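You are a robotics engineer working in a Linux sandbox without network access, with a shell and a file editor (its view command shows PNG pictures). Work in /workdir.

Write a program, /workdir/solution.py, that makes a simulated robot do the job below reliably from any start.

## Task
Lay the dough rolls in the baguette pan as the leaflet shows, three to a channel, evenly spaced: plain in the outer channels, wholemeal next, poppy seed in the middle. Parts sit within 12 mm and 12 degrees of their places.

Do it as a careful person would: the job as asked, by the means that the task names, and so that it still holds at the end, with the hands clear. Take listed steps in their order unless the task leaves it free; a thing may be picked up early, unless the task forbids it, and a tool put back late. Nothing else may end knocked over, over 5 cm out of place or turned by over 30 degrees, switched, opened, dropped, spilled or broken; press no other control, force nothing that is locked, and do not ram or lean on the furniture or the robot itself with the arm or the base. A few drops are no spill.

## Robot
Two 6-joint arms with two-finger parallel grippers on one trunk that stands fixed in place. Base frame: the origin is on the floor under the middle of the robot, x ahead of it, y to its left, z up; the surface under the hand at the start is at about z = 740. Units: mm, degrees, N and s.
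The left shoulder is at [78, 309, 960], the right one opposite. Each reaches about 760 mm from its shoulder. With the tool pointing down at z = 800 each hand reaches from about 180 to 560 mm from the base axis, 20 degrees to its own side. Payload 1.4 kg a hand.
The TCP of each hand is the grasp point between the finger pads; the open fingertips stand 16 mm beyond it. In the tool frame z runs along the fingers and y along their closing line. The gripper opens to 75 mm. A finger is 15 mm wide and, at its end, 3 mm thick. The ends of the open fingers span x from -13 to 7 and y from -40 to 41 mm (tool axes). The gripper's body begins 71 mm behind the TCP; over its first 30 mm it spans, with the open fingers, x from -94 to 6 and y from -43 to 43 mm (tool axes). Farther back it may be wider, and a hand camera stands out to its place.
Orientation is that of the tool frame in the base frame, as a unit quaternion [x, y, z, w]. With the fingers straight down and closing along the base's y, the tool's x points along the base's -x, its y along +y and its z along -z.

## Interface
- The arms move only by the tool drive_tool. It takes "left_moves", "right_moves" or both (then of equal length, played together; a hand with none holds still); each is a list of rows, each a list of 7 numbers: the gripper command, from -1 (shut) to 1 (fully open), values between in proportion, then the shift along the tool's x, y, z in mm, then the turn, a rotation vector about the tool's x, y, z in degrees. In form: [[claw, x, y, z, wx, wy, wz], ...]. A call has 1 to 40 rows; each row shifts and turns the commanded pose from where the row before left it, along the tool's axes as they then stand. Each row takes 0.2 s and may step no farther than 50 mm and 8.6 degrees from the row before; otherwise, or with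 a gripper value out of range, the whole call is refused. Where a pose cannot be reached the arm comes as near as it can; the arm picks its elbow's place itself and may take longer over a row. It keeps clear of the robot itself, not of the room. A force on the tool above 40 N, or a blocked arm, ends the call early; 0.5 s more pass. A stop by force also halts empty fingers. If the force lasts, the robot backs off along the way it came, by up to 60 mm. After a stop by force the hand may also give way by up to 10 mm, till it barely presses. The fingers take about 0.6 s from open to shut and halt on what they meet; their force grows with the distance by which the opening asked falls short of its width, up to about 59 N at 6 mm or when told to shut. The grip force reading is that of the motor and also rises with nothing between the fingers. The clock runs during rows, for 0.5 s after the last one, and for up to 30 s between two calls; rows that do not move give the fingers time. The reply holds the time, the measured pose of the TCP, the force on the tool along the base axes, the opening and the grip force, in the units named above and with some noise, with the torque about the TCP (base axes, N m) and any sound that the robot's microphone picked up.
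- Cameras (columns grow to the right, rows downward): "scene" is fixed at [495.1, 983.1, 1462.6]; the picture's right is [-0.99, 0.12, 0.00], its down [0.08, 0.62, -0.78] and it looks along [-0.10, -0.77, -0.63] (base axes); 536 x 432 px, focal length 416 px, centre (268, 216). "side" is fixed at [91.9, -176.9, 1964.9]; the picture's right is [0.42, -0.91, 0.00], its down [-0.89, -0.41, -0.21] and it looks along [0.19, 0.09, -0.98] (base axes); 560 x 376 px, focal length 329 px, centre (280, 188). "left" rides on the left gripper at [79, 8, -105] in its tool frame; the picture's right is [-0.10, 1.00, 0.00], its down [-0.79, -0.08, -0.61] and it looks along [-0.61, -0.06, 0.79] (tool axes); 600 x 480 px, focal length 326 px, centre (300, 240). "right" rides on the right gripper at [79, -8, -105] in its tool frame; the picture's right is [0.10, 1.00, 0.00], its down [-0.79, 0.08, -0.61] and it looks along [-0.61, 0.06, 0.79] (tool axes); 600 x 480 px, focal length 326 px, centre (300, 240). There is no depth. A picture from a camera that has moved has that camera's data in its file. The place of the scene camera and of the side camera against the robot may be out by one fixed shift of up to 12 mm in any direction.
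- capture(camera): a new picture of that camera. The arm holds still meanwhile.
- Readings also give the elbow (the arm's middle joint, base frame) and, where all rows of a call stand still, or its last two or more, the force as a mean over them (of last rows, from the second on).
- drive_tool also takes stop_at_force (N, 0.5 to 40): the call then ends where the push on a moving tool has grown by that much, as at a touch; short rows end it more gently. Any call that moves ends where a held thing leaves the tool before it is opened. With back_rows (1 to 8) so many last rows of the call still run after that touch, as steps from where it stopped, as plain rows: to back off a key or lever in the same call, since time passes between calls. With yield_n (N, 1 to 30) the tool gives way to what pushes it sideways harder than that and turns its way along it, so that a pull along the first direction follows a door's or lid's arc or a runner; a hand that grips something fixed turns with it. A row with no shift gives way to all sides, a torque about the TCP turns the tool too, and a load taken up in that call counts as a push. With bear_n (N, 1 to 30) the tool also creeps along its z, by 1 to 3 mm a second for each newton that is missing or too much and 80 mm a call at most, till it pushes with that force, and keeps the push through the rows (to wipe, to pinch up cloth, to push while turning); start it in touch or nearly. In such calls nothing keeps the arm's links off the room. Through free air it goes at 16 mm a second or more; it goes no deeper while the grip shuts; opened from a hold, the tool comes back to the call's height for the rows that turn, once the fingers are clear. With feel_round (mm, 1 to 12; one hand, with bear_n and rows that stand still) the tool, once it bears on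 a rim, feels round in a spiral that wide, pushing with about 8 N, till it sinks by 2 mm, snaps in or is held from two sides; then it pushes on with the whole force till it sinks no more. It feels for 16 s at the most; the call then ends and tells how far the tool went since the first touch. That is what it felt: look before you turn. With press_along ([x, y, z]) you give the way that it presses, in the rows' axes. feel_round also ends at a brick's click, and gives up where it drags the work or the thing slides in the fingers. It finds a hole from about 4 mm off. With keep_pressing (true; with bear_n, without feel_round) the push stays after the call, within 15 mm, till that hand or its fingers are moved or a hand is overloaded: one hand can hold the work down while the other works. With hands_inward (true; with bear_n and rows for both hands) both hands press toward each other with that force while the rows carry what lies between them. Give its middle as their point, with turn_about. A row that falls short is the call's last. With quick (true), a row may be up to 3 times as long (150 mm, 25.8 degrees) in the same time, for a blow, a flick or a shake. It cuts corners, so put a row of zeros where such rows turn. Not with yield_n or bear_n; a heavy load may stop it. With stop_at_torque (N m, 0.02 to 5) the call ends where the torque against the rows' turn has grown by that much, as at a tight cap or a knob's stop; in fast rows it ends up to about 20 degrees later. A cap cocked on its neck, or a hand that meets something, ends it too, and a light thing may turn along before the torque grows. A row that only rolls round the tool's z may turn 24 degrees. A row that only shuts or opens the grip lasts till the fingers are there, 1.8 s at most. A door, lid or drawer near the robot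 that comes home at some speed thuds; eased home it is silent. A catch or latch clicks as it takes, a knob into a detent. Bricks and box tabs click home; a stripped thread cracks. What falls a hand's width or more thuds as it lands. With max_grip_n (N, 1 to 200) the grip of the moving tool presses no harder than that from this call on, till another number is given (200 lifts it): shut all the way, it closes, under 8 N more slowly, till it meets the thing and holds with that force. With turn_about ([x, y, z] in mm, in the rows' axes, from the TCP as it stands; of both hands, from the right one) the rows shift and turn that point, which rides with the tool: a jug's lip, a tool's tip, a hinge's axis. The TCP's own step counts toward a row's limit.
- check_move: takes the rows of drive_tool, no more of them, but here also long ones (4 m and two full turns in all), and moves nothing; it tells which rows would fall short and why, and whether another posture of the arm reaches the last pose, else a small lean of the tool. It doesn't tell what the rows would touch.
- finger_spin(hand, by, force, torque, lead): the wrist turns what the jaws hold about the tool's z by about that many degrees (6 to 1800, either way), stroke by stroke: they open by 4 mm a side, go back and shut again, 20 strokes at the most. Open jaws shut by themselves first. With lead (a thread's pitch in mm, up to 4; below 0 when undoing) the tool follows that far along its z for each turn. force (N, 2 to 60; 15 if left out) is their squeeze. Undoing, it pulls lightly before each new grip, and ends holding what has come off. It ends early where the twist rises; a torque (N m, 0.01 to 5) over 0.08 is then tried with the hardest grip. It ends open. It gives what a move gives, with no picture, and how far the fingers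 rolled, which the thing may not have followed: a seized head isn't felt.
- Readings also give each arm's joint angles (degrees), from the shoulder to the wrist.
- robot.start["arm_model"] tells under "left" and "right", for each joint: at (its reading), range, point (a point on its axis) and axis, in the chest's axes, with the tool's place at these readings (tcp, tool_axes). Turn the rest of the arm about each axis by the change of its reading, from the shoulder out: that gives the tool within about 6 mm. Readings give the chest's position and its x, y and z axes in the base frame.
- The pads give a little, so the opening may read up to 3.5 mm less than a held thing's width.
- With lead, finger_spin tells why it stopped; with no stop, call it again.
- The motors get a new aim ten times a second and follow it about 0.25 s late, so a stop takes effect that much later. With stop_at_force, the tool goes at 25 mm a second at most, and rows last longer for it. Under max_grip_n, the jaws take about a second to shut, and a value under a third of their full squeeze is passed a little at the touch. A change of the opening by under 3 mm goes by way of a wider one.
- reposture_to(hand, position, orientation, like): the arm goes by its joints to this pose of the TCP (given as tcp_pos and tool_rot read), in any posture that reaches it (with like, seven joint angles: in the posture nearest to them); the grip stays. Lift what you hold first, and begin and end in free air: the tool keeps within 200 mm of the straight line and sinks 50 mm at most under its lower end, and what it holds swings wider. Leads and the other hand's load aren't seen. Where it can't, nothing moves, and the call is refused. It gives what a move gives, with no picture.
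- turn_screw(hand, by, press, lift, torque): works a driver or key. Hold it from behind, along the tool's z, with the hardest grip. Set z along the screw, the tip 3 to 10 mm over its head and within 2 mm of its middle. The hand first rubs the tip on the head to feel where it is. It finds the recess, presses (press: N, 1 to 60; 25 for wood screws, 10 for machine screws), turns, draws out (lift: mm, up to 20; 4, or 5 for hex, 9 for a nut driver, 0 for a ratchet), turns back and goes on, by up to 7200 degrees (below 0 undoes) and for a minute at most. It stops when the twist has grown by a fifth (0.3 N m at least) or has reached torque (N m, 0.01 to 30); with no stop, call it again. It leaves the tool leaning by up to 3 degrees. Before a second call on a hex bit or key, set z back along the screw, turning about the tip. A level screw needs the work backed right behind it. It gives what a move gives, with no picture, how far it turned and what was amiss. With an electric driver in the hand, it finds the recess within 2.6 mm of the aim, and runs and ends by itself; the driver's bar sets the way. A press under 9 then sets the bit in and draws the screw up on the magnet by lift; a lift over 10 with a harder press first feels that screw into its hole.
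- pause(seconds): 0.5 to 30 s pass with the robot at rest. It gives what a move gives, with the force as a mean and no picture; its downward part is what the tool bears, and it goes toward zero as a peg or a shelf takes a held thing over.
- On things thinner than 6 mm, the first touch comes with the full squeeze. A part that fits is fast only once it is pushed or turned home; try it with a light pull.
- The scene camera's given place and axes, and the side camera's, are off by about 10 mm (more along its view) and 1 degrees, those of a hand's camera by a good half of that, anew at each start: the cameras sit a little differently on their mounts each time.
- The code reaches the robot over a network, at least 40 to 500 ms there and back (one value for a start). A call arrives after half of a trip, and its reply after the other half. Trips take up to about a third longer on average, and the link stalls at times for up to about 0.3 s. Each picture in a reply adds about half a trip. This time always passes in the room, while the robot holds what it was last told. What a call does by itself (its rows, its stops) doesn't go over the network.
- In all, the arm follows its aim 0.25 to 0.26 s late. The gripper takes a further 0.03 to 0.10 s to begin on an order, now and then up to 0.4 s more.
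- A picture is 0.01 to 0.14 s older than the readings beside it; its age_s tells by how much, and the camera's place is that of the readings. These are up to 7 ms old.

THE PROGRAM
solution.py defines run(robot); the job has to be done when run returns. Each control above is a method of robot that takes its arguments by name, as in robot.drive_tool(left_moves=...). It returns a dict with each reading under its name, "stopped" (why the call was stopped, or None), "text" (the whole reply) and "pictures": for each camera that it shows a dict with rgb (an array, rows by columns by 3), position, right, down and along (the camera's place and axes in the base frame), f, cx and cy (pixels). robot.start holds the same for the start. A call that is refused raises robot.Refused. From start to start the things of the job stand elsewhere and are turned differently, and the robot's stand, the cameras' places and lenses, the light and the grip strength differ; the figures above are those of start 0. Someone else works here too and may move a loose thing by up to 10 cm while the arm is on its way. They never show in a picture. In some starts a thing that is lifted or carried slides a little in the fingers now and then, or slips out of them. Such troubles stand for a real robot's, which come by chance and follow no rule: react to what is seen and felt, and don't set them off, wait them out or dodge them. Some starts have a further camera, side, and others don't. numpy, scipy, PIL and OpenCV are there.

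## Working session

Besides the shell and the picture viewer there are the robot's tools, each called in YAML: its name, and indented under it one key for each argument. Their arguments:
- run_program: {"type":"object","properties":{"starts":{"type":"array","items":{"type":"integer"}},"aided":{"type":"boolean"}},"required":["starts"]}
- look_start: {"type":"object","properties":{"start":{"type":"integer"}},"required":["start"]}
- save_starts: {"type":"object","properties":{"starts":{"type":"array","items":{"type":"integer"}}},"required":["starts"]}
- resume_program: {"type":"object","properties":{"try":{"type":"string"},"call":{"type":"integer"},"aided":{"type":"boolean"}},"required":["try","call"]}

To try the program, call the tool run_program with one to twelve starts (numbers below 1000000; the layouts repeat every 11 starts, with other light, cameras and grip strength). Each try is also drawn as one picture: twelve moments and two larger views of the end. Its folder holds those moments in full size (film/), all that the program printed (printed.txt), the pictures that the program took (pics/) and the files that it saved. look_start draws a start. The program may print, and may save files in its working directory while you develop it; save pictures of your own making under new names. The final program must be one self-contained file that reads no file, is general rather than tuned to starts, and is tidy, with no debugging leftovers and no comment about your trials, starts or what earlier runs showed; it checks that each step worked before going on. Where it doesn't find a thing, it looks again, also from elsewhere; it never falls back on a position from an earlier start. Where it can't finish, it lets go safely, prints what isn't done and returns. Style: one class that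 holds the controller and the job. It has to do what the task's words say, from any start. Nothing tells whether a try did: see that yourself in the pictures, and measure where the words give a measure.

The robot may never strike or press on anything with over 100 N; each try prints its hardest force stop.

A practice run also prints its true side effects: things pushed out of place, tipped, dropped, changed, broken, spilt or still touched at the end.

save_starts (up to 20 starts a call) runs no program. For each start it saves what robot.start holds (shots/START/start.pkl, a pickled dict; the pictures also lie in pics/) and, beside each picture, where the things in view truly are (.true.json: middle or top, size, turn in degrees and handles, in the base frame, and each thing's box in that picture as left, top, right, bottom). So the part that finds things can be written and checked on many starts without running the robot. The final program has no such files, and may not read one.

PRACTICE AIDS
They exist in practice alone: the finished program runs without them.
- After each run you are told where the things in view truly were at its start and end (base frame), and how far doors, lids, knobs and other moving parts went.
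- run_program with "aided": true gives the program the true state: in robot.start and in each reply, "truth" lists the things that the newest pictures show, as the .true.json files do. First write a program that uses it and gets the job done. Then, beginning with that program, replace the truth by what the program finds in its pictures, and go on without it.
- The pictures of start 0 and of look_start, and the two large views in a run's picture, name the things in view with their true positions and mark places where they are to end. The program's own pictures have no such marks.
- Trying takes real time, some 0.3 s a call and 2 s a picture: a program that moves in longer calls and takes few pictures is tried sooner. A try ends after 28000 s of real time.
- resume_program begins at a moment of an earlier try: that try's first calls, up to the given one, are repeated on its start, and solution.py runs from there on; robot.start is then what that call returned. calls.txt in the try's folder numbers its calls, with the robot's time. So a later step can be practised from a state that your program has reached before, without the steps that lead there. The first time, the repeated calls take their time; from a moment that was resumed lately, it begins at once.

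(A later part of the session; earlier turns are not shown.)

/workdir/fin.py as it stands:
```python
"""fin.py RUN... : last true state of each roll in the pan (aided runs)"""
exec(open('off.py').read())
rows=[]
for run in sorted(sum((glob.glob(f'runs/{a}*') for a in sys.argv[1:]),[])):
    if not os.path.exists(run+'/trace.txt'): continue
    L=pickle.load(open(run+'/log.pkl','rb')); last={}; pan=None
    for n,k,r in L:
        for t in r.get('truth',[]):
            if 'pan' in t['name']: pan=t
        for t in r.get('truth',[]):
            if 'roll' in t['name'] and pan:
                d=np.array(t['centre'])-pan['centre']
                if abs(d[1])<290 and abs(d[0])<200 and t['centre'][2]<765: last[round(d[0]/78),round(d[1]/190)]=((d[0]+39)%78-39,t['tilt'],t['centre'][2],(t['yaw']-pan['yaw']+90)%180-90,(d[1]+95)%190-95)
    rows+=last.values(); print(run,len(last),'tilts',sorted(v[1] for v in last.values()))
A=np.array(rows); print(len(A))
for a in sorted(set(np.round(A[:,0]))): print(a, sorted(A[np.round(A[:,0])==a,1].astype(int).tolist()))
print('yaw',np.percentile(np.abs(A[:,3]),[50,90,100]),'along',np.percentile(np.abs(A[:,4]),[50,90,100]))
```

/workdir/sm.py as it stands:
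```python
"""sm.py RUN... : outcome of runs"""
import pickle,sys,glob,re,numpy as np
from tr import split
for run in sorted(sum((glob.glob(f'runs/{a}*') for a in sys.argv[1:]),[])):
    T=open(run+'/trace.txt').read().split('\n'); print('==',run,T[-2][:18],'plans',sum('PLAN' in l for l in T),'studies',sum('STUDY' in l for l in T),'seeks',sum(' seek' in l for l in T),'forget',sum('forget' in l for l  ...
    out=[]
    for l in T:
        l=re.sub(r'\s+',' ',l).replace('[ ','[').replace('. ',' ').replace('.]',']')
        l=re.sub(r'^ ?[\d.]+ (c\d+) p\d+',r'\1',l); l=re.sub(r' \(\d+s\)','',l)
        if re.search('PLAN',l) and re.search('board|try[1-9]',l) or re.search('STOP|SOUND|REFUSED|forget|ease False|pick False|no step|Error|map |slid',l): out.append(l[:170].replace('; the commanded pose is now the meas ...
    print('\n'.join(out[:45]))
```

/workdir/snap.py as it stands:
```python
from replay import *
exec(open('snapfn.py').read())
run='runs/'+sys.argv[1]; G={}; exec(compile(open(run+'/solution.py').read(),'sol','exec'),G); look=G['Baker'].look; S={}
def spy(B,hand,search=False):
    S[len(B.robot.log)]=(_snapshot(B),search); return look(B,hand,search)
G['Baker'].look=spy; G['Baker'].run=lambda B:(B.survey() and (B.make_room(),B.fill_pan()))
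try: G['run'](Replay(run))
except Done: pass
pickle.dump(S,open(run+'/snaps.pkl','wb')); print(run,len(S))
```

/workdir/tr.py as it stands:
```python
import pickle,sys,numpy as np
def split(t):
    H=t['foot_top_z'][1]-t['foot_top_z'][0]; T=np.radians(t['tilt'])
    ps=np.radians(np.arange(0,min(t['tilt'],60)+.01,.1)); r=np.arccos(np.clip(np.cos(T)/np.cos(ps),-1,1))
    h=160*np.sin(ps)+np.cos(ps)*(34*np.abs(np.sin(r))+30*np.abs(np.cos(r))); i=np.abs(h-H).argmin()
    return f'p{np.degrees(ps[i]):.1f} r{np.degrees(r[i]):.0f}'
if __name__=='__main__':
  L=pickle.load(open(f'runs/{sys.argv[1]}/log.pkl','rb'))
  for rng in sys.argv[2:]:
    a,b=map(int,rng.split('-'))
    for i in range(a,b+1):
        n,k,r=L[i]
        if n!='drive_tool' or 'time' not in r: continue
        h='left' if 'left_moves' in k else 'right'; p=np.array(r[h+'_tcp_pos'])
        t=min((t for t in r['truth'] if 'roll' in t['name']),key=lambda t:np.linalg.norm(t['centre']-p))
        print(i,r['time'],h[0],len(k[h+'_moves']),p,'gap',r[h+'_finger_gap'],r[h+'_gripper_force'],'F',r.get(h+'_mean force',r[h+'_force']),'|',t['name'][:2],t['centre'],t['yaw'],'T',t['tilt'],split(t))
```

run_program:
  starts: [21,15,11,34,30,18]
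  aided: true

```text
start 21: the program ran to its end; ended at 1337 s after 748 calls; force stops 1, the hardest at 40 N; side effects: none; picture: runs/036_start21/film.png
truly, at the start (base frame, mm): five channel baguette pan middle [430.0, -55.0, 757.0], turned -90.0 degrees; plain dough roll middle [241.0, 423.0, 767.0], turned 79.0 degrees; poppy seed dough roll middle [323.0, 364.0, 767.0], turned -92.0 degrees; wholemeal dough roll middle [382.0, 367.0, 767.0], turned -90.0 degrees; plain dough roll middle [440.0, 369.0, 767.0], turned -90.0 degrees; wholemeal dough roll middle [669.0, 421.0, 767.0], turned -96.0 degrees; wholemeal dough roll middle [767.0, 439.0, 756.0], turned 100.0 degrees; plain dough roll middle [583.0, 349.0, 767.0], turned 110.0 degrees; poppy seed dough roll middle [763.0, 244.0, 759.0], turned 159.0 degrees; wholemeal dough roll middle [278.0, -504.0, 767.0], turned -88.0 degrees; plain dough roll middle [337.0, -500.0, 767.0], turned -87.0 degrees; plain dough roll middle [395.0, -495.0, 767.0], turned -91.0 degrees; poppy seed dough roll middle [774.0, -457.0, 752.0], turned 118.0 degrees; wholemeal dough roll middle [463.0, -462.0, 767.0], turned 79.0 degrees; plain dough roll middle [576.0, -476.0, 767.0], turned 88.0 degrees; wholemeal dough roll middle [630.0, -496.0, 767.0], turned -89.0 degrees
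truly, at the end (base frame, mm): five channel baguette pan middle [430.0, -55.0, 757.0], turned -90.0 degrees; plain dough roll middle [273.0, 136.0, 761.0], turned -91.0 degrees; poppy seed dough roll middle [428.0, 134.0, 761.0], turned -92.0 degrees; wholemeal dough roll middle [506.0, 132.0, 761.0], turned -92.0 degrees; plain dough roll middle [275.0, -55.0, 761.0], turned 88.0 degrees; wholemeal dough roll middle [350.0, 133.0, 761.0], turned -92.0 degrees; wholemeal dough roll middle [353.0, -54.0, 761.0], turned 90.0 degrees; plain dough roll middle [587.0, 134.0, 761.0], turned 89.0 degrees; poppy seed dough roll middle [431.0, -53.0, 761.0], turned 89.0 degrees; wholemeal dough roll middle [351.0, -243.0, 761.0], turned -90.0 degrees; plain dough roll middle [273.0, -244.0, 761.0], turned -91.0 degrees; plain dough roll middle [584.0, -243.0, 761.0], turned -93.0 degrees; poppy seed dough roll middle [429.0, -244.0, 761.0], turned -92.0 degrees; wholemeal dough roll middle [506.0, -57.0, 761.0], turned -93.0 degrees; plain dough roll middle [584.0, -56.0, 761.0], turned -92.0 degrees; wholemeal dough roll middle [509.0, -244.0, 761.0], turned 88.0 degrees
All rolls lie in their places.

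start 15: the program ran to its end; ended at 957 s after 519 calls; force stops 0; side effects: none; picture: runs/036_start15/film.png
truly, at the start (base frame, mm): five channel baguette pan middle [380.0, 45.0, 757.0], turned -90.0 degrees; plain dough roll middle [201.0, 506.0, 767.0], turned -77.0 degrees; poppy seed dough roll middle [284.0, 472.0, 767.0], turned -90.0 degrees; wholemeal dough roll middle [342.0, 478.0, 767.0], turned -88.0 degrees; plain dough roll middle [401.0, 482.0, 767.0], turned -88.0 degrees; wholemeal dough roll middle [459.0, 474.0, 767.0], turned -89.0 degrees; wholemeal dough roll middle [518.0, 480.0, 767.0], turned -90.0 degrees; plain dough roll middle [576.0, 481.0, 767.0], turned -90.0 degrees; poppy seed dough roll middle [706.0, 468.0, 761.0], turned -156.0 degrees; wholemeal dough roll middle [213.0, -381.0, 767.0], turned -91.0 degrees; plain dough roll middle [271.0, -380.0, 767.0], turned -90.0 degrees; plain dough roll middle [330.0, -378.0, 767.0], turned -94.0 degrees; poppy seed dough roll middle [388.0, -385.0, 767.0], turned -94.0 degrees; wholemeal dough roll middle [676.0, -319.0, 755.0], turned 89.0 degrees; plain dough roll middle [506.0, -388.0, 767.0], turned -91.0 degrees; wholemeal dough roll middle [564.0, -392.0, 767.0], turned -92.0 degrees
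truly, at the end (base frame, mm): five channel baguette pan middle [380.0, 45.0, 757.0], turned -90.0 degrees; plain dough roll middle [223.0, 234.0, 761.0], turned -91.0 degrees; poppy seed dough roll middle [379.0, 235.0, 761.0], turned -91.0 degrees; wholemeal dough roll middle [301.0, 233.0, 761.0], turned -91.0 degrees; plain dough roll middle [535.0, 233.0, 761.0], turned -91.0 degrees; wholemeal dough roll middle [459.0, 47.0, 761.0], turned 88.0 degrees; wholemeal dough roll middle [457.0, 237.0, 761.0], turned -92.0 degrees; plain dough roll middle [537.0, 48.0, 761.0], turned 88.0 degrees; poppy seed dough roll middle [381.0, 49.0, 761.0], turned 90.0 degrees; wholemeal dough roll middle [303.0, -145.0, 761.0], turned 89.0 degrees; plain dough roll middle [225.0, -145.0, 761.0], turned 89.0 degrees; plain dough roll middle [225.0, 43.0, 761.0], turned 90.0 degrees; poppy seed dough roll middle [379.0, -146.0, 761.0], turned -91.0 degrees; wholemeal dough roll middle [301.0, 44.0, 761.0], turned -90.0 degrees; plain dough roll middle [535.0, -145.0, 761.0], turned -92.0 degrees; wholemeal dough roll middle [459.0, -142.0, 761.0], turned 89.0 degrees
All rolls lie in their places.

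start 11: the program ran to its end; ended at 1004 s after 508 calls; force stops 0; side effects: none; picture: runs/036_start11/film.png
truly, at the start (base frame, mm): five channel baguette pan middle [380.0, -5.0, 757.0], turned -90.0 degrees; plain dough roll middle [238.0, 413.0, 767.0], turned -86.0 degrees; poppy seed dough roll middle [296.0, 414.0, 767.0], turned -88.0 degrees; wholemeal dough roll middle [354.0, 422.0, 767.0], turned -86.0 degrees; plain dough roll middle [413.0, 427.0, 767.0], turned -86.0 degrees; wholemeal dough roll middle [727.0, 319.0, 756.0], turned 67.0 degrees; wholemeal dough roll middle [494.0, 397.0, 767.0], turned 72.0 degrees; plain dough roll middle [588.0, 433.0, 767.0], turned -88.0 degrees; poppy seed dough roll middle [664.0, 514.0, 767.0], turned -65.0 degrees; wholemeal dough roll middle [220.0, -440.0, 767.0], turned 84.0 degrees; plain dough roll middle [284.0, -427.0, 767.0], turned -92.0 degrees; plain dough roll middle [343.0, -427.0, 767.0], turned -95.0 degrees; poppy seed dough roll middle [401.0, -435.0, 767.0], turned -96.0 degrees; wholemeal dough roll middle [460.0, -433.0, 767.0], turned -94.0 degrees; plain dough roll middle [518.0, -442.0, 767.0], turned -92.0 degrees; wholemeal dough roll middle [654.0, -407.0, 767.0], turned -51.0 degrees
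truly, at the end (base frame, mm): five channel baguette pan middle [380.0, -5.0, 757.0], turned -90.0 degrees; plain dough roll middle [223.0, -3.0, 761.0], turned -91.0 degrees; poppy seed dough roll middle [381.0, -5.0, 761.0], turned 89.0 degrees; wholemeal dough roll middle [301.0, 185.0, 761.0], turned -93.0 degrees; plain dough roll middle [223.0, 186.0, 761.0], turned -92.0 degrees; wholemeal dough roll middle [303.0, -4.0, 761.0], turned 89.0 degrees; wholemeal dough roll middle [460.0, 187.0, 761.0], turned 88.0 degrees; plain dough roll middle [538.0, 185.0, 761.0], turned 87.0 degrees; poppy seed dough roll middle [379.0, 187.0, 761.0], turned -93.0 degrees; wholemeal dough roll middle [460.0, -195.0, 761.0], turned 87.0 degrees; plain dough roll middle [223.0, -194.0, 761.0], turned -91.0 degrees; plain dough roll middle [538.0, -10.0, 761.0], turned 87.0 degrees; poppy seed dough roll middle [379.0, -195.0, 761.0], turned -91.0 degrees; wholemeal dough roll middle [459.0, -8.0, 761.0], turned 89.0 degrees; plain dough roll middle [534.0, -194.0, 761.0], turned -92.0 degrees; wholemeal dough roll middle [301.0, -196.0, 761.0], turned -91.0 degrees
All rolls lie in their places.

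start 34: the program ran to its end; ended at 1213 s after 638 calls; force stops 0; side effects: none; picture: runs/036_start34/film.png
truly, at the start (base frame, mm): five channel baguette pan middle [429.0, 85.0, 757.0], turned -90.0 degrees; plain dough roll middle [277.0, 560.0, 767.0], turned -94.0 degrees; poppy seed dough roll middle [335.0, 554.0, 767.0], turned -96.0 degrees; wholemeal dough roll middle [394.0, 553.0, 767.0], turned -94.0 degrees; plain dough roll middle [453.0, 551.0, 767.0], turned -94.0 degrees; wholemeal dough roll middle [510.0, 538.0, 767.0], turned -95.0 degrees; wholemeal dough roll middle [569.0, 537.0, 767.0], turned -96.0 degrees; plain dough roll middle [758.0, 391.0, 756.0], turned -159.0 degrees; poppy seed dough roll middle [753.0, 596.0, 762.0], turned 17.0 degrees; wholemeal dough roll middle [274.0, -361.0, 767.0], turned -87.0 degrees; plain dough roll middle [332.0, -356.0, 767.0], turned -86.0 degrees; plain dough roll middle [390.0, -350.0, 767.0], turned -90.0 degrees; poppy seed dough roll middle [449.0, -352.0, 767.0], turned -90.0 degrees; wholemeal dough roll middle [507.0, -344.0, 767.0], turned -88.0 degrees; plain dough roll middle [586.0, -327.0, 767.0], turned -104.0 degrees; wholemeal dough roll middle [726.0, -346.0, 766.0], turned 9.0 degrees
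truly, at the end (base frame, mm): five channel baguette pan middle [428.0, 84.0, 757.0], turned -90.0 degrees; plain dough roll middle [584.0, 272.0, 761.0], turned -91.0 degrees; poppy seed dough roll middle [428.0, 275.0, 761.0], turned -91.0 degrees; wholemeal dough roll middle [350.0, 275.0, 761.0], turned -91.0 degrees; plain dough roll middle [273.0, 275.0, 761.0], turned -91.0 degrees; wholemeal dough roll middle [508.0, 87.0, 761.0], turned 88.0 degrees; wholemeal dough roll middle [507.0, 275.0, 761.0], turned -91.0 degrees; plain dough roll middle [274.0, 87.0, 761.0], turned 89.0 degrees; poppy seed dough roll middle [427.0, 86.0, 761.0], turned -92.0 degrees; wholemeal dough roll middle [351.0, -105.0, 761.0], turned 89.0 degrees; plain dough roll middle [272.0, -105.0, 761.0], turned 89.0 degrees; plain dough roll middle [586.0, 84.0, 761.0], turned 87.0 degrees; poppy seed dough roll middle [428.0, -106.0, 761.0], turned 89.0 degrees; wholemeal dough roll middle [504.0, -108.0, 761.0], turned -92.0 degrees; plain dough roll middle [582.0, -105.0, 761.0], turned -93.0 degrees; wholemeal dough roll middle [351.0, 84.0, 761.0], turned 90.0 degrees
All rolls lie in their places.

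start 30: the program ran to its end; ended at 1220 s after 671 calls; force stops 0; side effects: none; picture: runs/036_start30/film.png
truly, at the start (base frame, mm): five channel baguette pan middle [430.0, 95.0, 757.0], turned -90.0 degrees; plain dough roll middle [261.0, 525.0, 767.0], turned 79.0 degrees; poppy seed dough roll middle [339.0, 500.0, 767.0], turned -88.0 degrees; wholemeal dough roll middle [397.0, 538.0, 767.0], turned -91.0 degrees; plain dough roll middle [459.0, 524.0, 767.0], turned -91.0 degrees; wholemeal dough roll middle [514.0, 528.0, 767.0], turned -92.0 degrees; wholemeal dough roll middle [763.0, 471.0, 756.0], turned 106.0 degrees; plain dough roll middle [631.0, 529.0, 767.0], turned -92.0 degrees; poppy seed dough roll middle [689.0, 525.0, 767.0], turned -92.0 degrees; wholemeal dough roll middle [275.0, -364.0, 767.0], turned -92.0 degrees; plain dough roll middle [334.0, -363.0, 767.0], turned -91.0 degrees; plain dough roll middle [393.0, -362.0, 767.0], turned -95.0 degrees; poppy seed dough roll middle [702.0, -423.0, 767.0], turned -75.0 degrees; wholemeal dough roll middle [509.0, -415.0, 767.0], turned 90.0 degrees; plain dough roll middle [568.0, -375.0, 767.0], turned -92.0 degrees; wholemeal dough roll middle [618.0, -446.0, 767.0], turned 91.0 degrees
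truly, at the end (base frame, mm): five channel baguette pan middle [430.0, 95.0, 757.0], turned -90.0 degrees; plain dough roll middle [587.0, 284.0, 761.0], turned 87.0 degrees; poppy seed dough roll middle [431.0, 96.0, 761.0], turned 89.0 degrees; wholemeal dough roll middle [506.0, 286.0, 761.0], turned -92.0 degrees; plain dough roll middle [584.0, 95.0, 761.0], turned -92.0 degrees; wholemeal dough roll middle [509.0, 96.0, 761.0], turned 88.0 degrees; wholemeal dough roll middle [351.0, 283.0, 761.0], turned -91.0 degrees; plain dough roll middle [273.0, 284.0, 761.0], turned -91.0 degrees; poppy seed dough roll middle [431.0, 284.0, 761.0], turned 88.0 degrees; wholemeal dough roll middle [507.0, -98.0, 761.0], turned -91.0 degrees; plain dough roll middle [275.0, -97.0, 761.0], turned 89.0 degrees; plain dough roll middle [275.0, 93.0, 761.0], turned 89.0 degrees; poppy seed dough roll middle [431.0, -97.0, 761.0], turned 88.0 degrees; wholemeal dough roll middle [353.0, -96.0, 761.0], turned 89.0 degrees; plain dough roll middle [584.0, -94.0, 761.0], turned -93.0 degrees; wholemeal dough roll middle [353.0, 91.0, 761.0], turned 89.0 degrees
All rolls lie in their places.

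start 18: the program ran to its end; ended at 1139 s after 622 calls; force stops 0; side effects: none; picture: runs/036_start18/film.png
truly, at the start (base frame, mm): five channel baguette pan middle [380.0, 95.0, 757.0], turned -90.0 degrees; plain dough roll middle [235.0, 545.0, 767.0], turned -86.0 degrees; poppy seed dough roll middle [294.0, 546.0, 767.0], turned -89.0 degrees; wholemeal dough roll middle [352.0, 553.0, 767.0], turned -86.0 degrees; plain dough roll middle [411.0, 558.0, 767.0], turned -86.0 degrees; wholemeal dough roll middle [469.0, 552.0, 767.0], turned -88.0 degrees; wholemeal dough roll middle [528.0, 560.0, 767.0], turned -89.0 degrees; plain dough roll middle [586.0, 562.0, 767.0], turned -88.0 degrees; poppy seed dough roll middle [699.0, 538.0, 756.0], turned 86.0 degrees; wholemeal dough roll middle [229.0, -367.0, 767.0], turned -87.0 degrees; plain dough roll middle [288.0, -362.0, 767.0], turned -86.0 degrees; plain dough roll middle [346.0, -355.0, 767.0], turned -89.0 degrees; poppy seed dough roll middle [405.0, -357.0, 767.0], turned -90.0 degrees; wholemeal dough roll middle [463.0, -350.0, 767.0], turned -88.0 degrees; plain dough roll middle [747.0, -332.0, 752.0], turned -95.0 degrees; wholemeal dough roll middle [590.0, -317.0, 767.0], turned 105.0 degrees
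truly, at the end (base frame, mm): five channel baguette pan middle [380.0, 95.0, 757.0], turned -90.0 degrees; plain dough roll middle [223.0, 286.0, 761.0], turned -91.0 degrees; poppy seed dough roll middle [379.0, 284.0, 761.0], turned -91.0 degrees; wholemeal dough roll middle [301.0, 286.0, 761.0], turned -91.0 degrees; plain dough roll middle [537.0, 96.0, 761.0], turned 88.0 degrees; wholemeal dough roll middle [459.0, 97.0, 761.0], turned 88.0 degrees; wholemeal dough roll middle [457.0, 284.0, 761.0], turned -92.0 degrees; plain dough roll middle [535.0, 285.0, 761.0], turned -92.0 degrees; poppy seed dough roll middle [719.0, 549.0, 755.0], turned 117.0 degrees; wholemeal dough roll middle [303.0, -95.0, 761.0], turned 89.0 degrees; plain dough roll middle [225.0, -95.0, 761.0], turned 90.0 degrees; plain dough roll middle [534.0, -95.0, 761.0], turned -93.0 degrees; poppy seed dough roll middle [381.0, -96.0, 761.0], turned 88.0 degrees; wholemeal dough roll middle [457.0, -95.0, 761.0], turned -91.0 degrees; plain dough roll middle [223.0, 96.0, 761.0], turned -90.0 degrees; wholemeal dough roll middle [301.0, 92.0, 761.0], turned -91.0 degrees
Not done: no roll lies right in channel 3 at 0 mm
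```

```bash
cd /workdir; python3 fin.py 036 | grep "runs\|yaw"; python3 sm.py 036 | grep "==" | cut -c1-150;  sed -e 's/  */ /g' runs/036_start18/trace.txt | grep -v "look\|seat\|pressed\|back T" | grep -A5 "po\[ \?\(69\|7\)[0-9]*\. 5" | grep "po\[\|ease\|pick\|STOP\|step" | cut -c1-200 | head -60
```

```text
runs/036_start11 15 tilts [2, 2, 2, 2, 2, 2, 2, 2, 2, 2, 3, 3, 4, 4, 7]
runs/036_start15 15 tilts [2, 2, 2, 3, 3, 3, 3, 3, 3, 5, 5, 6, 6, 6, 6]
runs/036_start18 14 tilts [2, 2, 2, 3, 3, 5, 6, 6, 6, 6, 6, 6, 8, 8]
runs/036_start21 15 tilts [2, 2, 2, 2, 2, 3, 3, 3, 3, 3, 4, 4, 4, 5, 6]
runs/036_start30 15 tilts [2, 2, 2, 2, 2, 2, 2, 3, 3, 3, 5, 5, 6, 6, 8]
runs/036_start34 15 tilts [2, 2, 2, 3, 3, 3, 4, 4, 4, 4, 6, 9, 9, 9, 10]
yaw [1. 3. 3.] along [1. 3. 5.]
== runs/036_start11 1003.9 c508 p131 e plans 19 studies 18 seeks 2 forget 0 All rolls lie in their places.
== runs/036_start15  956.8 c519 p135 e plans 21 studies 13 seeks 1 forget 2 All rolls lie in their places.
== runs/036_start18 1138.9 c622 p168 e plans 32 studies 13 seeks 10 forget 1 Not done: no roll lies right in channel 3 at 0 mm
== runs/036_start21 1337.2 c748 p205 e plans 29 studies 44 seeks 5 forget 4 All rolls lie in their places.
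== runs/036_start30 1220.2 c671 p183 e plans 26 studies 31 seeks 3 forget 2 All rolls lie in their places.
== runs/036_start34 1213.0 c638 p176 e plans 29 studies 28 seeks 9 forget 12 All rolls lie in their places.
 319.1 c149 p45 STUDY po[697. 536. 754.] y85 p2 t0(0.18) |err[-2. -2.5 -0.2] y-1 T21 (0s)
 341.6 c160 p48 ease True miss[-0.1 1.1 -0.3] [ 462.3 -363.2 782.2] lean0 pitch8 F[ 2.5 0.4 -1.3]
 344.0 c161 p48 pick True gap 32.5
 489.7 c241 p66 PLAN left po[697. 536. 754.] y85 p3 t0(0.18) |err[-1.9 -2.2 -0.3] y-1 T21 -> tow try0 cost18.7 s-66 lean24 pitch12 depth-1.7 gap44 slide4 elbow35 (1s)
 507.5 c249 p68 ease True miss[ 2.7 -1.2 5.6] [687.7 470.5 777.9] lean25 pitch12 F[-9.3 -2.6 3. ]
 STOP call 250 stopped in row 2 (left hand): the held thing left the tool; the commanded pose is now the measured one 
 516.7 c255 p69 pick False gap 43.8
 516.7 c255 p69 PLAN left po[699. 536. 754.] y84 p2 t0(0.18) |err[-2.3 -8.2 0.8] y-15 T1 -> tow try1 cost18.2 s-61 lean28 pitch-2 depth1.7 gap44 slide8 elbow35 (1s)
 525.4 c261 p71 ease True miss[0.4 4.8 7.2] [685.7 481.2 776.4] lean29 pitch-2 F[-8.3 -1.2 4.9]
 532.7 c265 p72 pick False gap 43.7
 532.7 c265 p72 STUDY po[696. 536. 754.] y85 p2 t0(0.18) |err[-13. -9.8 0.5] y-16 T3 (0s)
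 535.2 c267 p73 PLAN left po[696. 537. 754.] y85 p2 t0(0.19) |err[-13.2 -9.1 0.5] y-16 T3 -> tow try2 cost19.5 s-66 lean28 pitch12 depth-0.6 gap44 slide7 elbow49 (1s)
 545.2 c274 p75 ease True miss[ 4.2 -1.8 8.7] [687. 471.2 779.5] lean29 pitch12 F[-8.4 -2.6 3.9]
 552.7 c278 p76 pick False gap 43.8
 552.7 c278 p76 STUDY po[695. 536. 754.] y86 p3 t0(0.19) |err[-13.5 -9.5 0.6] y-15 T3 (0s)
 569.8 c288 p79 ease True miss[0.4 0.4 1.3] [353.5 552.7 784. ] lean0 pitch0 F[-0.4 -1.6 -2.2]
 572.4 c289 p79 pick True gap 32.4
 919.4 c491 p130 PLAN left po[697. 536. 754.] y86 p3 t-0(0.19) |err[-11.6 -9.9 0.7] y-15 T3 -> tow try3 cost18.9 s-63 lean28 pitch4 depth2.1 gap36 slide6 elbow43 (1s)
 939.6 c501 p132 ease True miss[3.7 0.5 9.2] [689.3 475.2 778.1] lean29 pitch5 F[-7.8 -2.3 3.1]
 946.1 c505 p133 pick False gap 36.0
 946.1 c505 p133 STUDY po[695. 537. 754.] y85 p3 t0(0.19) |err[-14.2 -9.5 0.4] y-16 T3 (0s)
 949.0 c507 p134 PLAN left po[695. 536. 754.] y85 p3 t0(0.19) |err[-13.8 -9.8 0.5] y-16 T3 -> tow try4 cost19.6 s-66 lean24 pitch12 depth-1.9 gap44 slide4 elbow37 (1s)
 957.8 c513 p136 ease True miss[ 1.1 -2.7 6.4] [683.5 469. 779. ] lean24 pitch12 F[-8.6 -2.6 3.8]
 964.9 c517 p137 pick False gap 43.9
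 964.9 c517 p137 STUDY po[694. 536. 754.] y85 p3 t0(0.19) |err[-15.5 -10.2 0.6] y-16 T3 (0s)
 967.6 c519 p138 PLAN left po[694. 535. 754.] y85 p3 t0(0.19) |err[-15.4 -10.5 0.5] y-16 T3 -> tow try5 cost19.5 s-63 lean24 pitch5 depth-0.9 gap44 slide4 elbow34 (1s)
 977.7 c525 p140 ease True miss[-0.1 -0.1 4.3] [681.5 474. 776.4] lean24 pitch5 F[-10.2 -2.7 2.7]
 985.8 c529 p141 pick False gap 43.7
 985.8 c529 p141 PLAN left po[694. 536. 754.] y85 p3 t0(0.19) |err[-14.9 -10. 0.6] y-16 T3 -> tow try6 cost20.5 s-66 lean24 pitch12 depth-1.7 gap44 slide4 elbow40 (1s)
 995.3 c536 p143 ease True miss[ 2.8 -1.2 6.4] [683.6 470.8 778.8] lean24 pitch12 F[-10. -3.6 4.4]
1002.4 c540 p144 pick False gap 43.7
1002.4 c540 p144 PLAN left po[696. 536. 754.] y84 p3 t0(0.19) |err[-13.5 -10. 0.7] y-17 T3 -> board try7 cost59.0 s-48 lean32 pitch-3 depth-1.7 gap41 slide6 elbow48 (0s)
1011.0 c546 p146 ease True miss[1. 1.8 6.2] [682.6 491.7 777.6] lean32 pitch-3 F[-8.6 -2.9 4.2]
1017.7 c550 p147 pick False gap 41.1
1017.7 c550 p147 PLAN left po[696. 536. 754.] y84 p3 t0(0.19) |err[-13. -10.1 0.8] y-17 T3 -> board try8 cost55.6 s-48 lean28 pitch-3 depth-0.2 gap49 slide8 elbow34 (0s)
1025.5 c556 p149 ease True miss[0. 4.5 6.5] [683.1 494.3 777.1] lean29 pitch-2 F[-8.3 -2. 3.2]
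1032.8 c560 p150 pick False gap 49.3
1032.8 c560 p150 PLAN left po[699. 536. 754.] y84 p3 t0(0.19) |err[-13.2 -11.2 1. ] y-22 T3 -> board try9 cost56.2 s-50 lean28 pitch4 depth4.0 gap41 slide10 elbow39 (0s)
1041.2 c566 p152 ease True miss[ 1.8 0.6 -0.7] [690.2 488.1 766.3] lean28 pitch5 F[-10.5 -2.8 0.8]
1048.3 c570 p153 pick False gap 41.6
1048.3 c570 p153 PLAN left po[700. 536. 754.] y84 p3 t0(0.99) |err[-12.3 -11.4 1. ] y-22 T3 -> board try10 cost22.8 s-50 lean28 pitch4 depth4.0 gap41 slide10 elbow39 (1s)
1056.5 c576 p155 ease True miss[-1.9 -0.7 -3.9] [688.4 486.4 763.3] lean28 pitch4 F[-10. -2.3 3.3]
1063.5 c580 p156 pick False gap 41.8
1063.5 c580 p156 PLAN left po[702. 535. 754.] y83 p3 t0(0.99) |err[ -9.9 -11.8 1. ] y-23 T3 -> 8 try11 cost86.7 s-38 lean28 pitch4 depth4.0 gap44 slide8 elbow32 (0s)
1072.1 c586 p158 ease True miss[ 1.6 1.3 -1.6] [694.7 500.9 765.1] lean28 pitch5 F[-8.4 -0.8 2. ]
1080.2 c590 p159 pick False gap 44.9
1080.2 c590 p159 PLAN left po[705. 536. 755.] y83 p3 t-0(0.99) |err[-14.4 -13.3 1.4] y-34 T1 -> 8 try12 cost88.6 s-38 lean28 pitch4 depth4.0 gap44 slide8 elbow28 (0s)
1089.6 c596 p161 ease True miss[-2. -0.5 -2.2] [692.8 498.8 764.8] lean27 pitch5 F[-8.5 -2.9 2.4]
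1097.9 c600 p162 pick False gap 44.1
1097.9 c600 p162 PLAN left po[707. 535. 755.] y83 p3 t0(0.99) |err[-11.9 -13.6 1.7] y-34 T1 -> 8 try13 cost61.1 s-39 lean28 pitch12 depth4.0 gap44 slide0 elbow34 (0s)
1109.3 c609 p164 ease True miss[2.1 0.2 2.7] [698.9 497.2 769.5] lean28 pitch12 F[-7.9 -2.8 3.4]
1116.6 c613 p165 pick False gap 44.5
1116.6 c613 p165 no step (0s); rolls 15 todo [8]
```

```bash
cd /workdir && sed -e 's/  */ /g' runs/036_start18/trace.txt | awk '{n=$2; sub("c","",n); if (n+0>=241 && n+0<=280 || n+0>=491 && n+0<=520) print}' | grep "look\|stud" | cut -c1-170; python3 crop.py 036_start18 705 542 243 245 255 257 265 267 269 280
```

```text
 489.7 c241 p66 look r n15 [fi89 po75* wh100 pl92 pl83 pa80] po[380. -97. 759.] y-90 p-0 t0(0.96) |err[-1. -1. 0.] y1 T2
 500.7 c244 p67 look l n15 [fi87 po74* pa91 bo83] po[697. 536. 754.] y85 p2 t-0(0.18) |err[-1.8 -2.1 -0.3] y-1 T21
 502.8 c246 p68 look l n15 [fi92 po73* pa100 bo94] po[697. 536. 754.] y85 p2 t0(0.18) |err[-1.6 -2. -0.4] y-1 T21
 516.7 c255 p69 look l n15 [fi89 po53* pa18 bo0] po[699. 536. 754.] y84 p2 t0(0.18) |err[-2.3 -8.2 0.8] y-15 T1
 519.8 c257 p70 look l n15 [fi92 po55* wh57 pa100 bo100] po[698. 536. 754.] y84 p2 t0(0.18) |err[-3.2 -8.1 0.7] y-15 T1
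 521.9 c259 p71 look l n15 [fi92 po67* pa100 bo100] po[698. 536. 754.] y84 p2 t-0(0.18) |err[-3.3 -8.1 0.7] y-15 T1
 532.7 c265 p72 look l n15 [fi87 po38?* wh100 pa90 bo100] po[696. 536. 754.] y85 p2 t0(0.18) |err[-13. -9.8 0.5] y-16 T3
 535.2 c267 p73 look l n15 [fi92 po49* bo100] po[696. 537. 754.] y85 p2 t0(0.19) |err[-13.2 -9.1 0.5] y-16 T3
 535.2 c267 p73 studied from -36 r271 found 0.49 share 1.00 -> 144:0.40 0:0.19 -44:0.10 | err[-13.2 -9.1 0.5] y-16 T3
 538.2 c269 p74 look l n15 [fi89 po39?* pa100 bo82] po[696. 537. 754.] y85 p2 t0(0.19) |err[-13.3 -9.1 0.6] y-16 T3
 540.5 c271 p75 look l n15 [fi92 po36?* pa100 bo88] po[696. 537. 754.] y85 p2 t-0(0.19) |err[-13.3 -9. 0.6] y-16 T3
 552.7 c278 p76 look l n15 [fi89 po30?* pa10 bo0] po[695. 536. 754.] y86 p3 t0(0.19) |err[-13.5 -9.5 0.6] y-15 T3
 555.3 c280 p77 look l n15 [fi92 po43* bo100] po[696. 537. 754.] y86 p2 t0(0.19) |err[-13.3 -9.4 0.7] y-15 T3
 555.3 c280 p77 studied from -26 r310 found 0.43 share 1.00 -> 144:0.40 0:0.19 -44:0.10 | err[-13.3 -9.4 0.7] y-15 T3
 919.4 c491 p130 look r n15 [fi86 pl85* wh98 pl94 po87 wh73 pa73 bo100] pl[223. 95. 759.] y90 p-1 t0(0.94) |err[ 0.4 -0.7 0.1] y-0 T5
 930.3 c494 p131 look l n15 [fi85 po36?* wh100 pa0 bo100] po[697. 536. 754.] y85 p3 t-0(0.19) |err[-12. -9.7 0.6] y-16 T3
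 932.5 c496 p132 look l n15 [fi93 po44* pa0 bo100] po[697. 536. 754.] y85 p3 t0(0.19) |err[-12. -9.7 0.6] y-16 T3
 946.1 c505 p133 look l n15 [fi92 po28?* wh100 pa0 bo53] po[695. 537. 754.] y85 p3 t0(0.19) |err[-14.2 -9.5 0.4] y-16 T3
 949.0 c507 p134 look l n15 [fi92 po51* bo97] po[695. 536. 754.] y85 p3 t0(0.19) |err[-13.8 -9.8 0.5] y-16 T3
 949.0 c507 p134 studied from -31 r315 found 0.51 share 1.00 -> 144:0.40 0:0.19 -44:0.10 | err[-13.8 -9.8 0.5] y-16 T3
 952.3 c509 p135 look l n15 [fi89 po35?* pa0 bo72] po[695. 536. 754.] y85 p3 t-0(0.19) |err[-14.1 -9.9 0.5] y-16 T3
 954.3 c511 p136 look l n15 [fi92 po26?* pa100 bo0] po[695. 536. 754.] y85 p3 t0(0.19) |err[-14.3 -10. 0.6] y-16 T3
 964.9 c517 p137 look l n15 [fi87 po27?* pa17 bo100] po[694. 536. 754.] y85 p3 t0(0.19) |err[-15.5 -10.2 0.6] y-16 T3
 967.6 c519 p138 look l n15 [fi89 po40* bo100] po[694. 535. 754.] y85 p3 t0(0.19) |err[-15.4 -10.5 0.5] y-16 T3
 967.6 c519 p138 studied from -27 r308 found 0.40 share 1.00 -> 144:0.40 0:0.19 -44:0.10 | err[-15.4 -10.5 0.5] y-16 T3Traceback (most recent call last):
  File "/workdir/crop.py", line 16, in <module>
    a=a.split(); out+=crops(a[0],float(a[1]),float(a[2]),map(int,a[3:]))
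                      ~~~~~^^^^^^^^^^^^^^^^^^^^^^^^^^^^^^^^^^^^^^^^^^^^^
  File "/workdir/crop.py", line 7, in crops
    n,k,r=L[c]; assert n=='capture',(c,n); p=dict(r['pictures'][k['camera']],rgb=cv2.imread(F[c])[...,::-1].copy()); v=view_of(p)
                       ^^^^^^^^^^^^
AssertionError: (243, 'drive_tool')
```

View /workdir/crop.png

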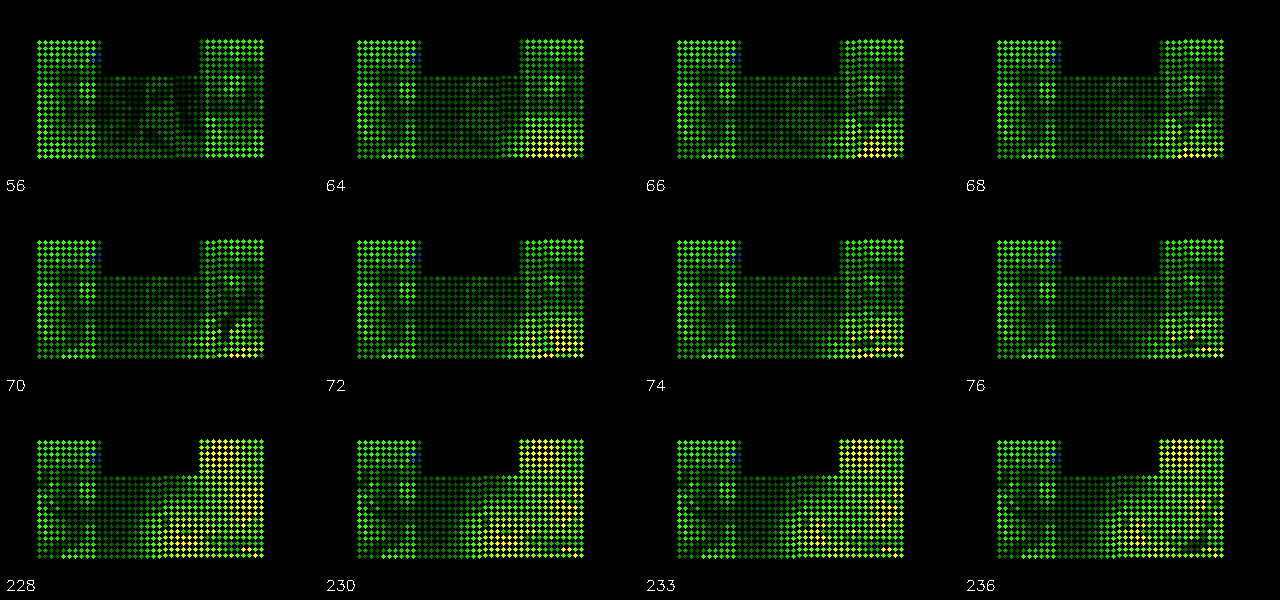

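```bash
cd /workdir && python3 crop.py 036_start18 705 542 244 246 255 257 265 267 269 280; cat lk.py snapfn.py; (python3 snap.py 036_start18 > /dev/null 2>&1 &)
```

```text
"""restores the state before a look and repeats the look with the present code"""
exec(open('off.py').read())
from replay import files
import copy
class Looks:
    def __init__(s,run):
        s.run=run; run='runs/'+run; s.L=pickle.load(open(run+'/log.pkl','rb')); s.S=pickle.load(open(run+'/snaps.pkl','rb')); s.F=files(run)
        s.base=Baker(SimpleNamespace(start=s.L[0][2]))
    def restore(s,c):
        st,search=copy.deepcopy(s.S[c]); B=copy.copy(s.base); B.__dict__.update(st); B.rng=np.random.default_rng(0)
        for h in SIDES: B.arms[h].open_view=s.base.arms[h].open_view
        if isinstance(B.boards,list): B.boards=dict(zip(SIDES,B.boards))
        for r in B.rolls+B.lost:
            for k,v in dict(restings=0,strikes=0,slips=0,old_belief=None,last_yaw=0).items(): r.__dict__.setdefault(k,v)
        h=s.L[c][1]['camera']; B.reply=[l[2] for l in s.L[:c] if 'left_tcp_pos' in l[2]][-1]
        B.snap=lambda hand:B.view_from(h,dict(s.L[c][2]['pictures'][h],rgb=cv2.imread(s.F[c])[...,::-1].copy()))
        B.robot=SimpleNamespace(pause=lambda **k:B.reply)
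        return B,h,search
    def truth(s,c,B,roll):
        pose=B.pose_of(roll)
        for h,a in B.arms.items():
            if a.held is roll: pose=B.tool(h)@pose
        T=[t for t in s.L[c][2]['truth'] if 'roll' in t['name']]
        if not T: return None,np.full(3,999.)
        t=min(T,key=lambda t:np.linalg.norm(axis_of(t)-pose[:3,3])); return t,pose[:3,3]-axis_of(t)
def crop(v,sight,size=260,K=1):
    x,y=(sight.pixels[:,2].mean(0)*K).astype(int); return np.pad(draw(v,[sight],K),((size//2,)*2,(size//2,)*2,(0,0)))[y:y+size,x:x+size]
def _snapshot(B):
    import copy
    memo = {id(a.open_view): None for a in B.arms.values()}
    for t in B.things() + B.lost: memo[id(t.pieces)] = t.pieces
    return copy.deepcopy({k: v for k, v in B.__dict__.items() if k not in ('robot', 'last_view', 'reply', 'rng')}, memo)
```

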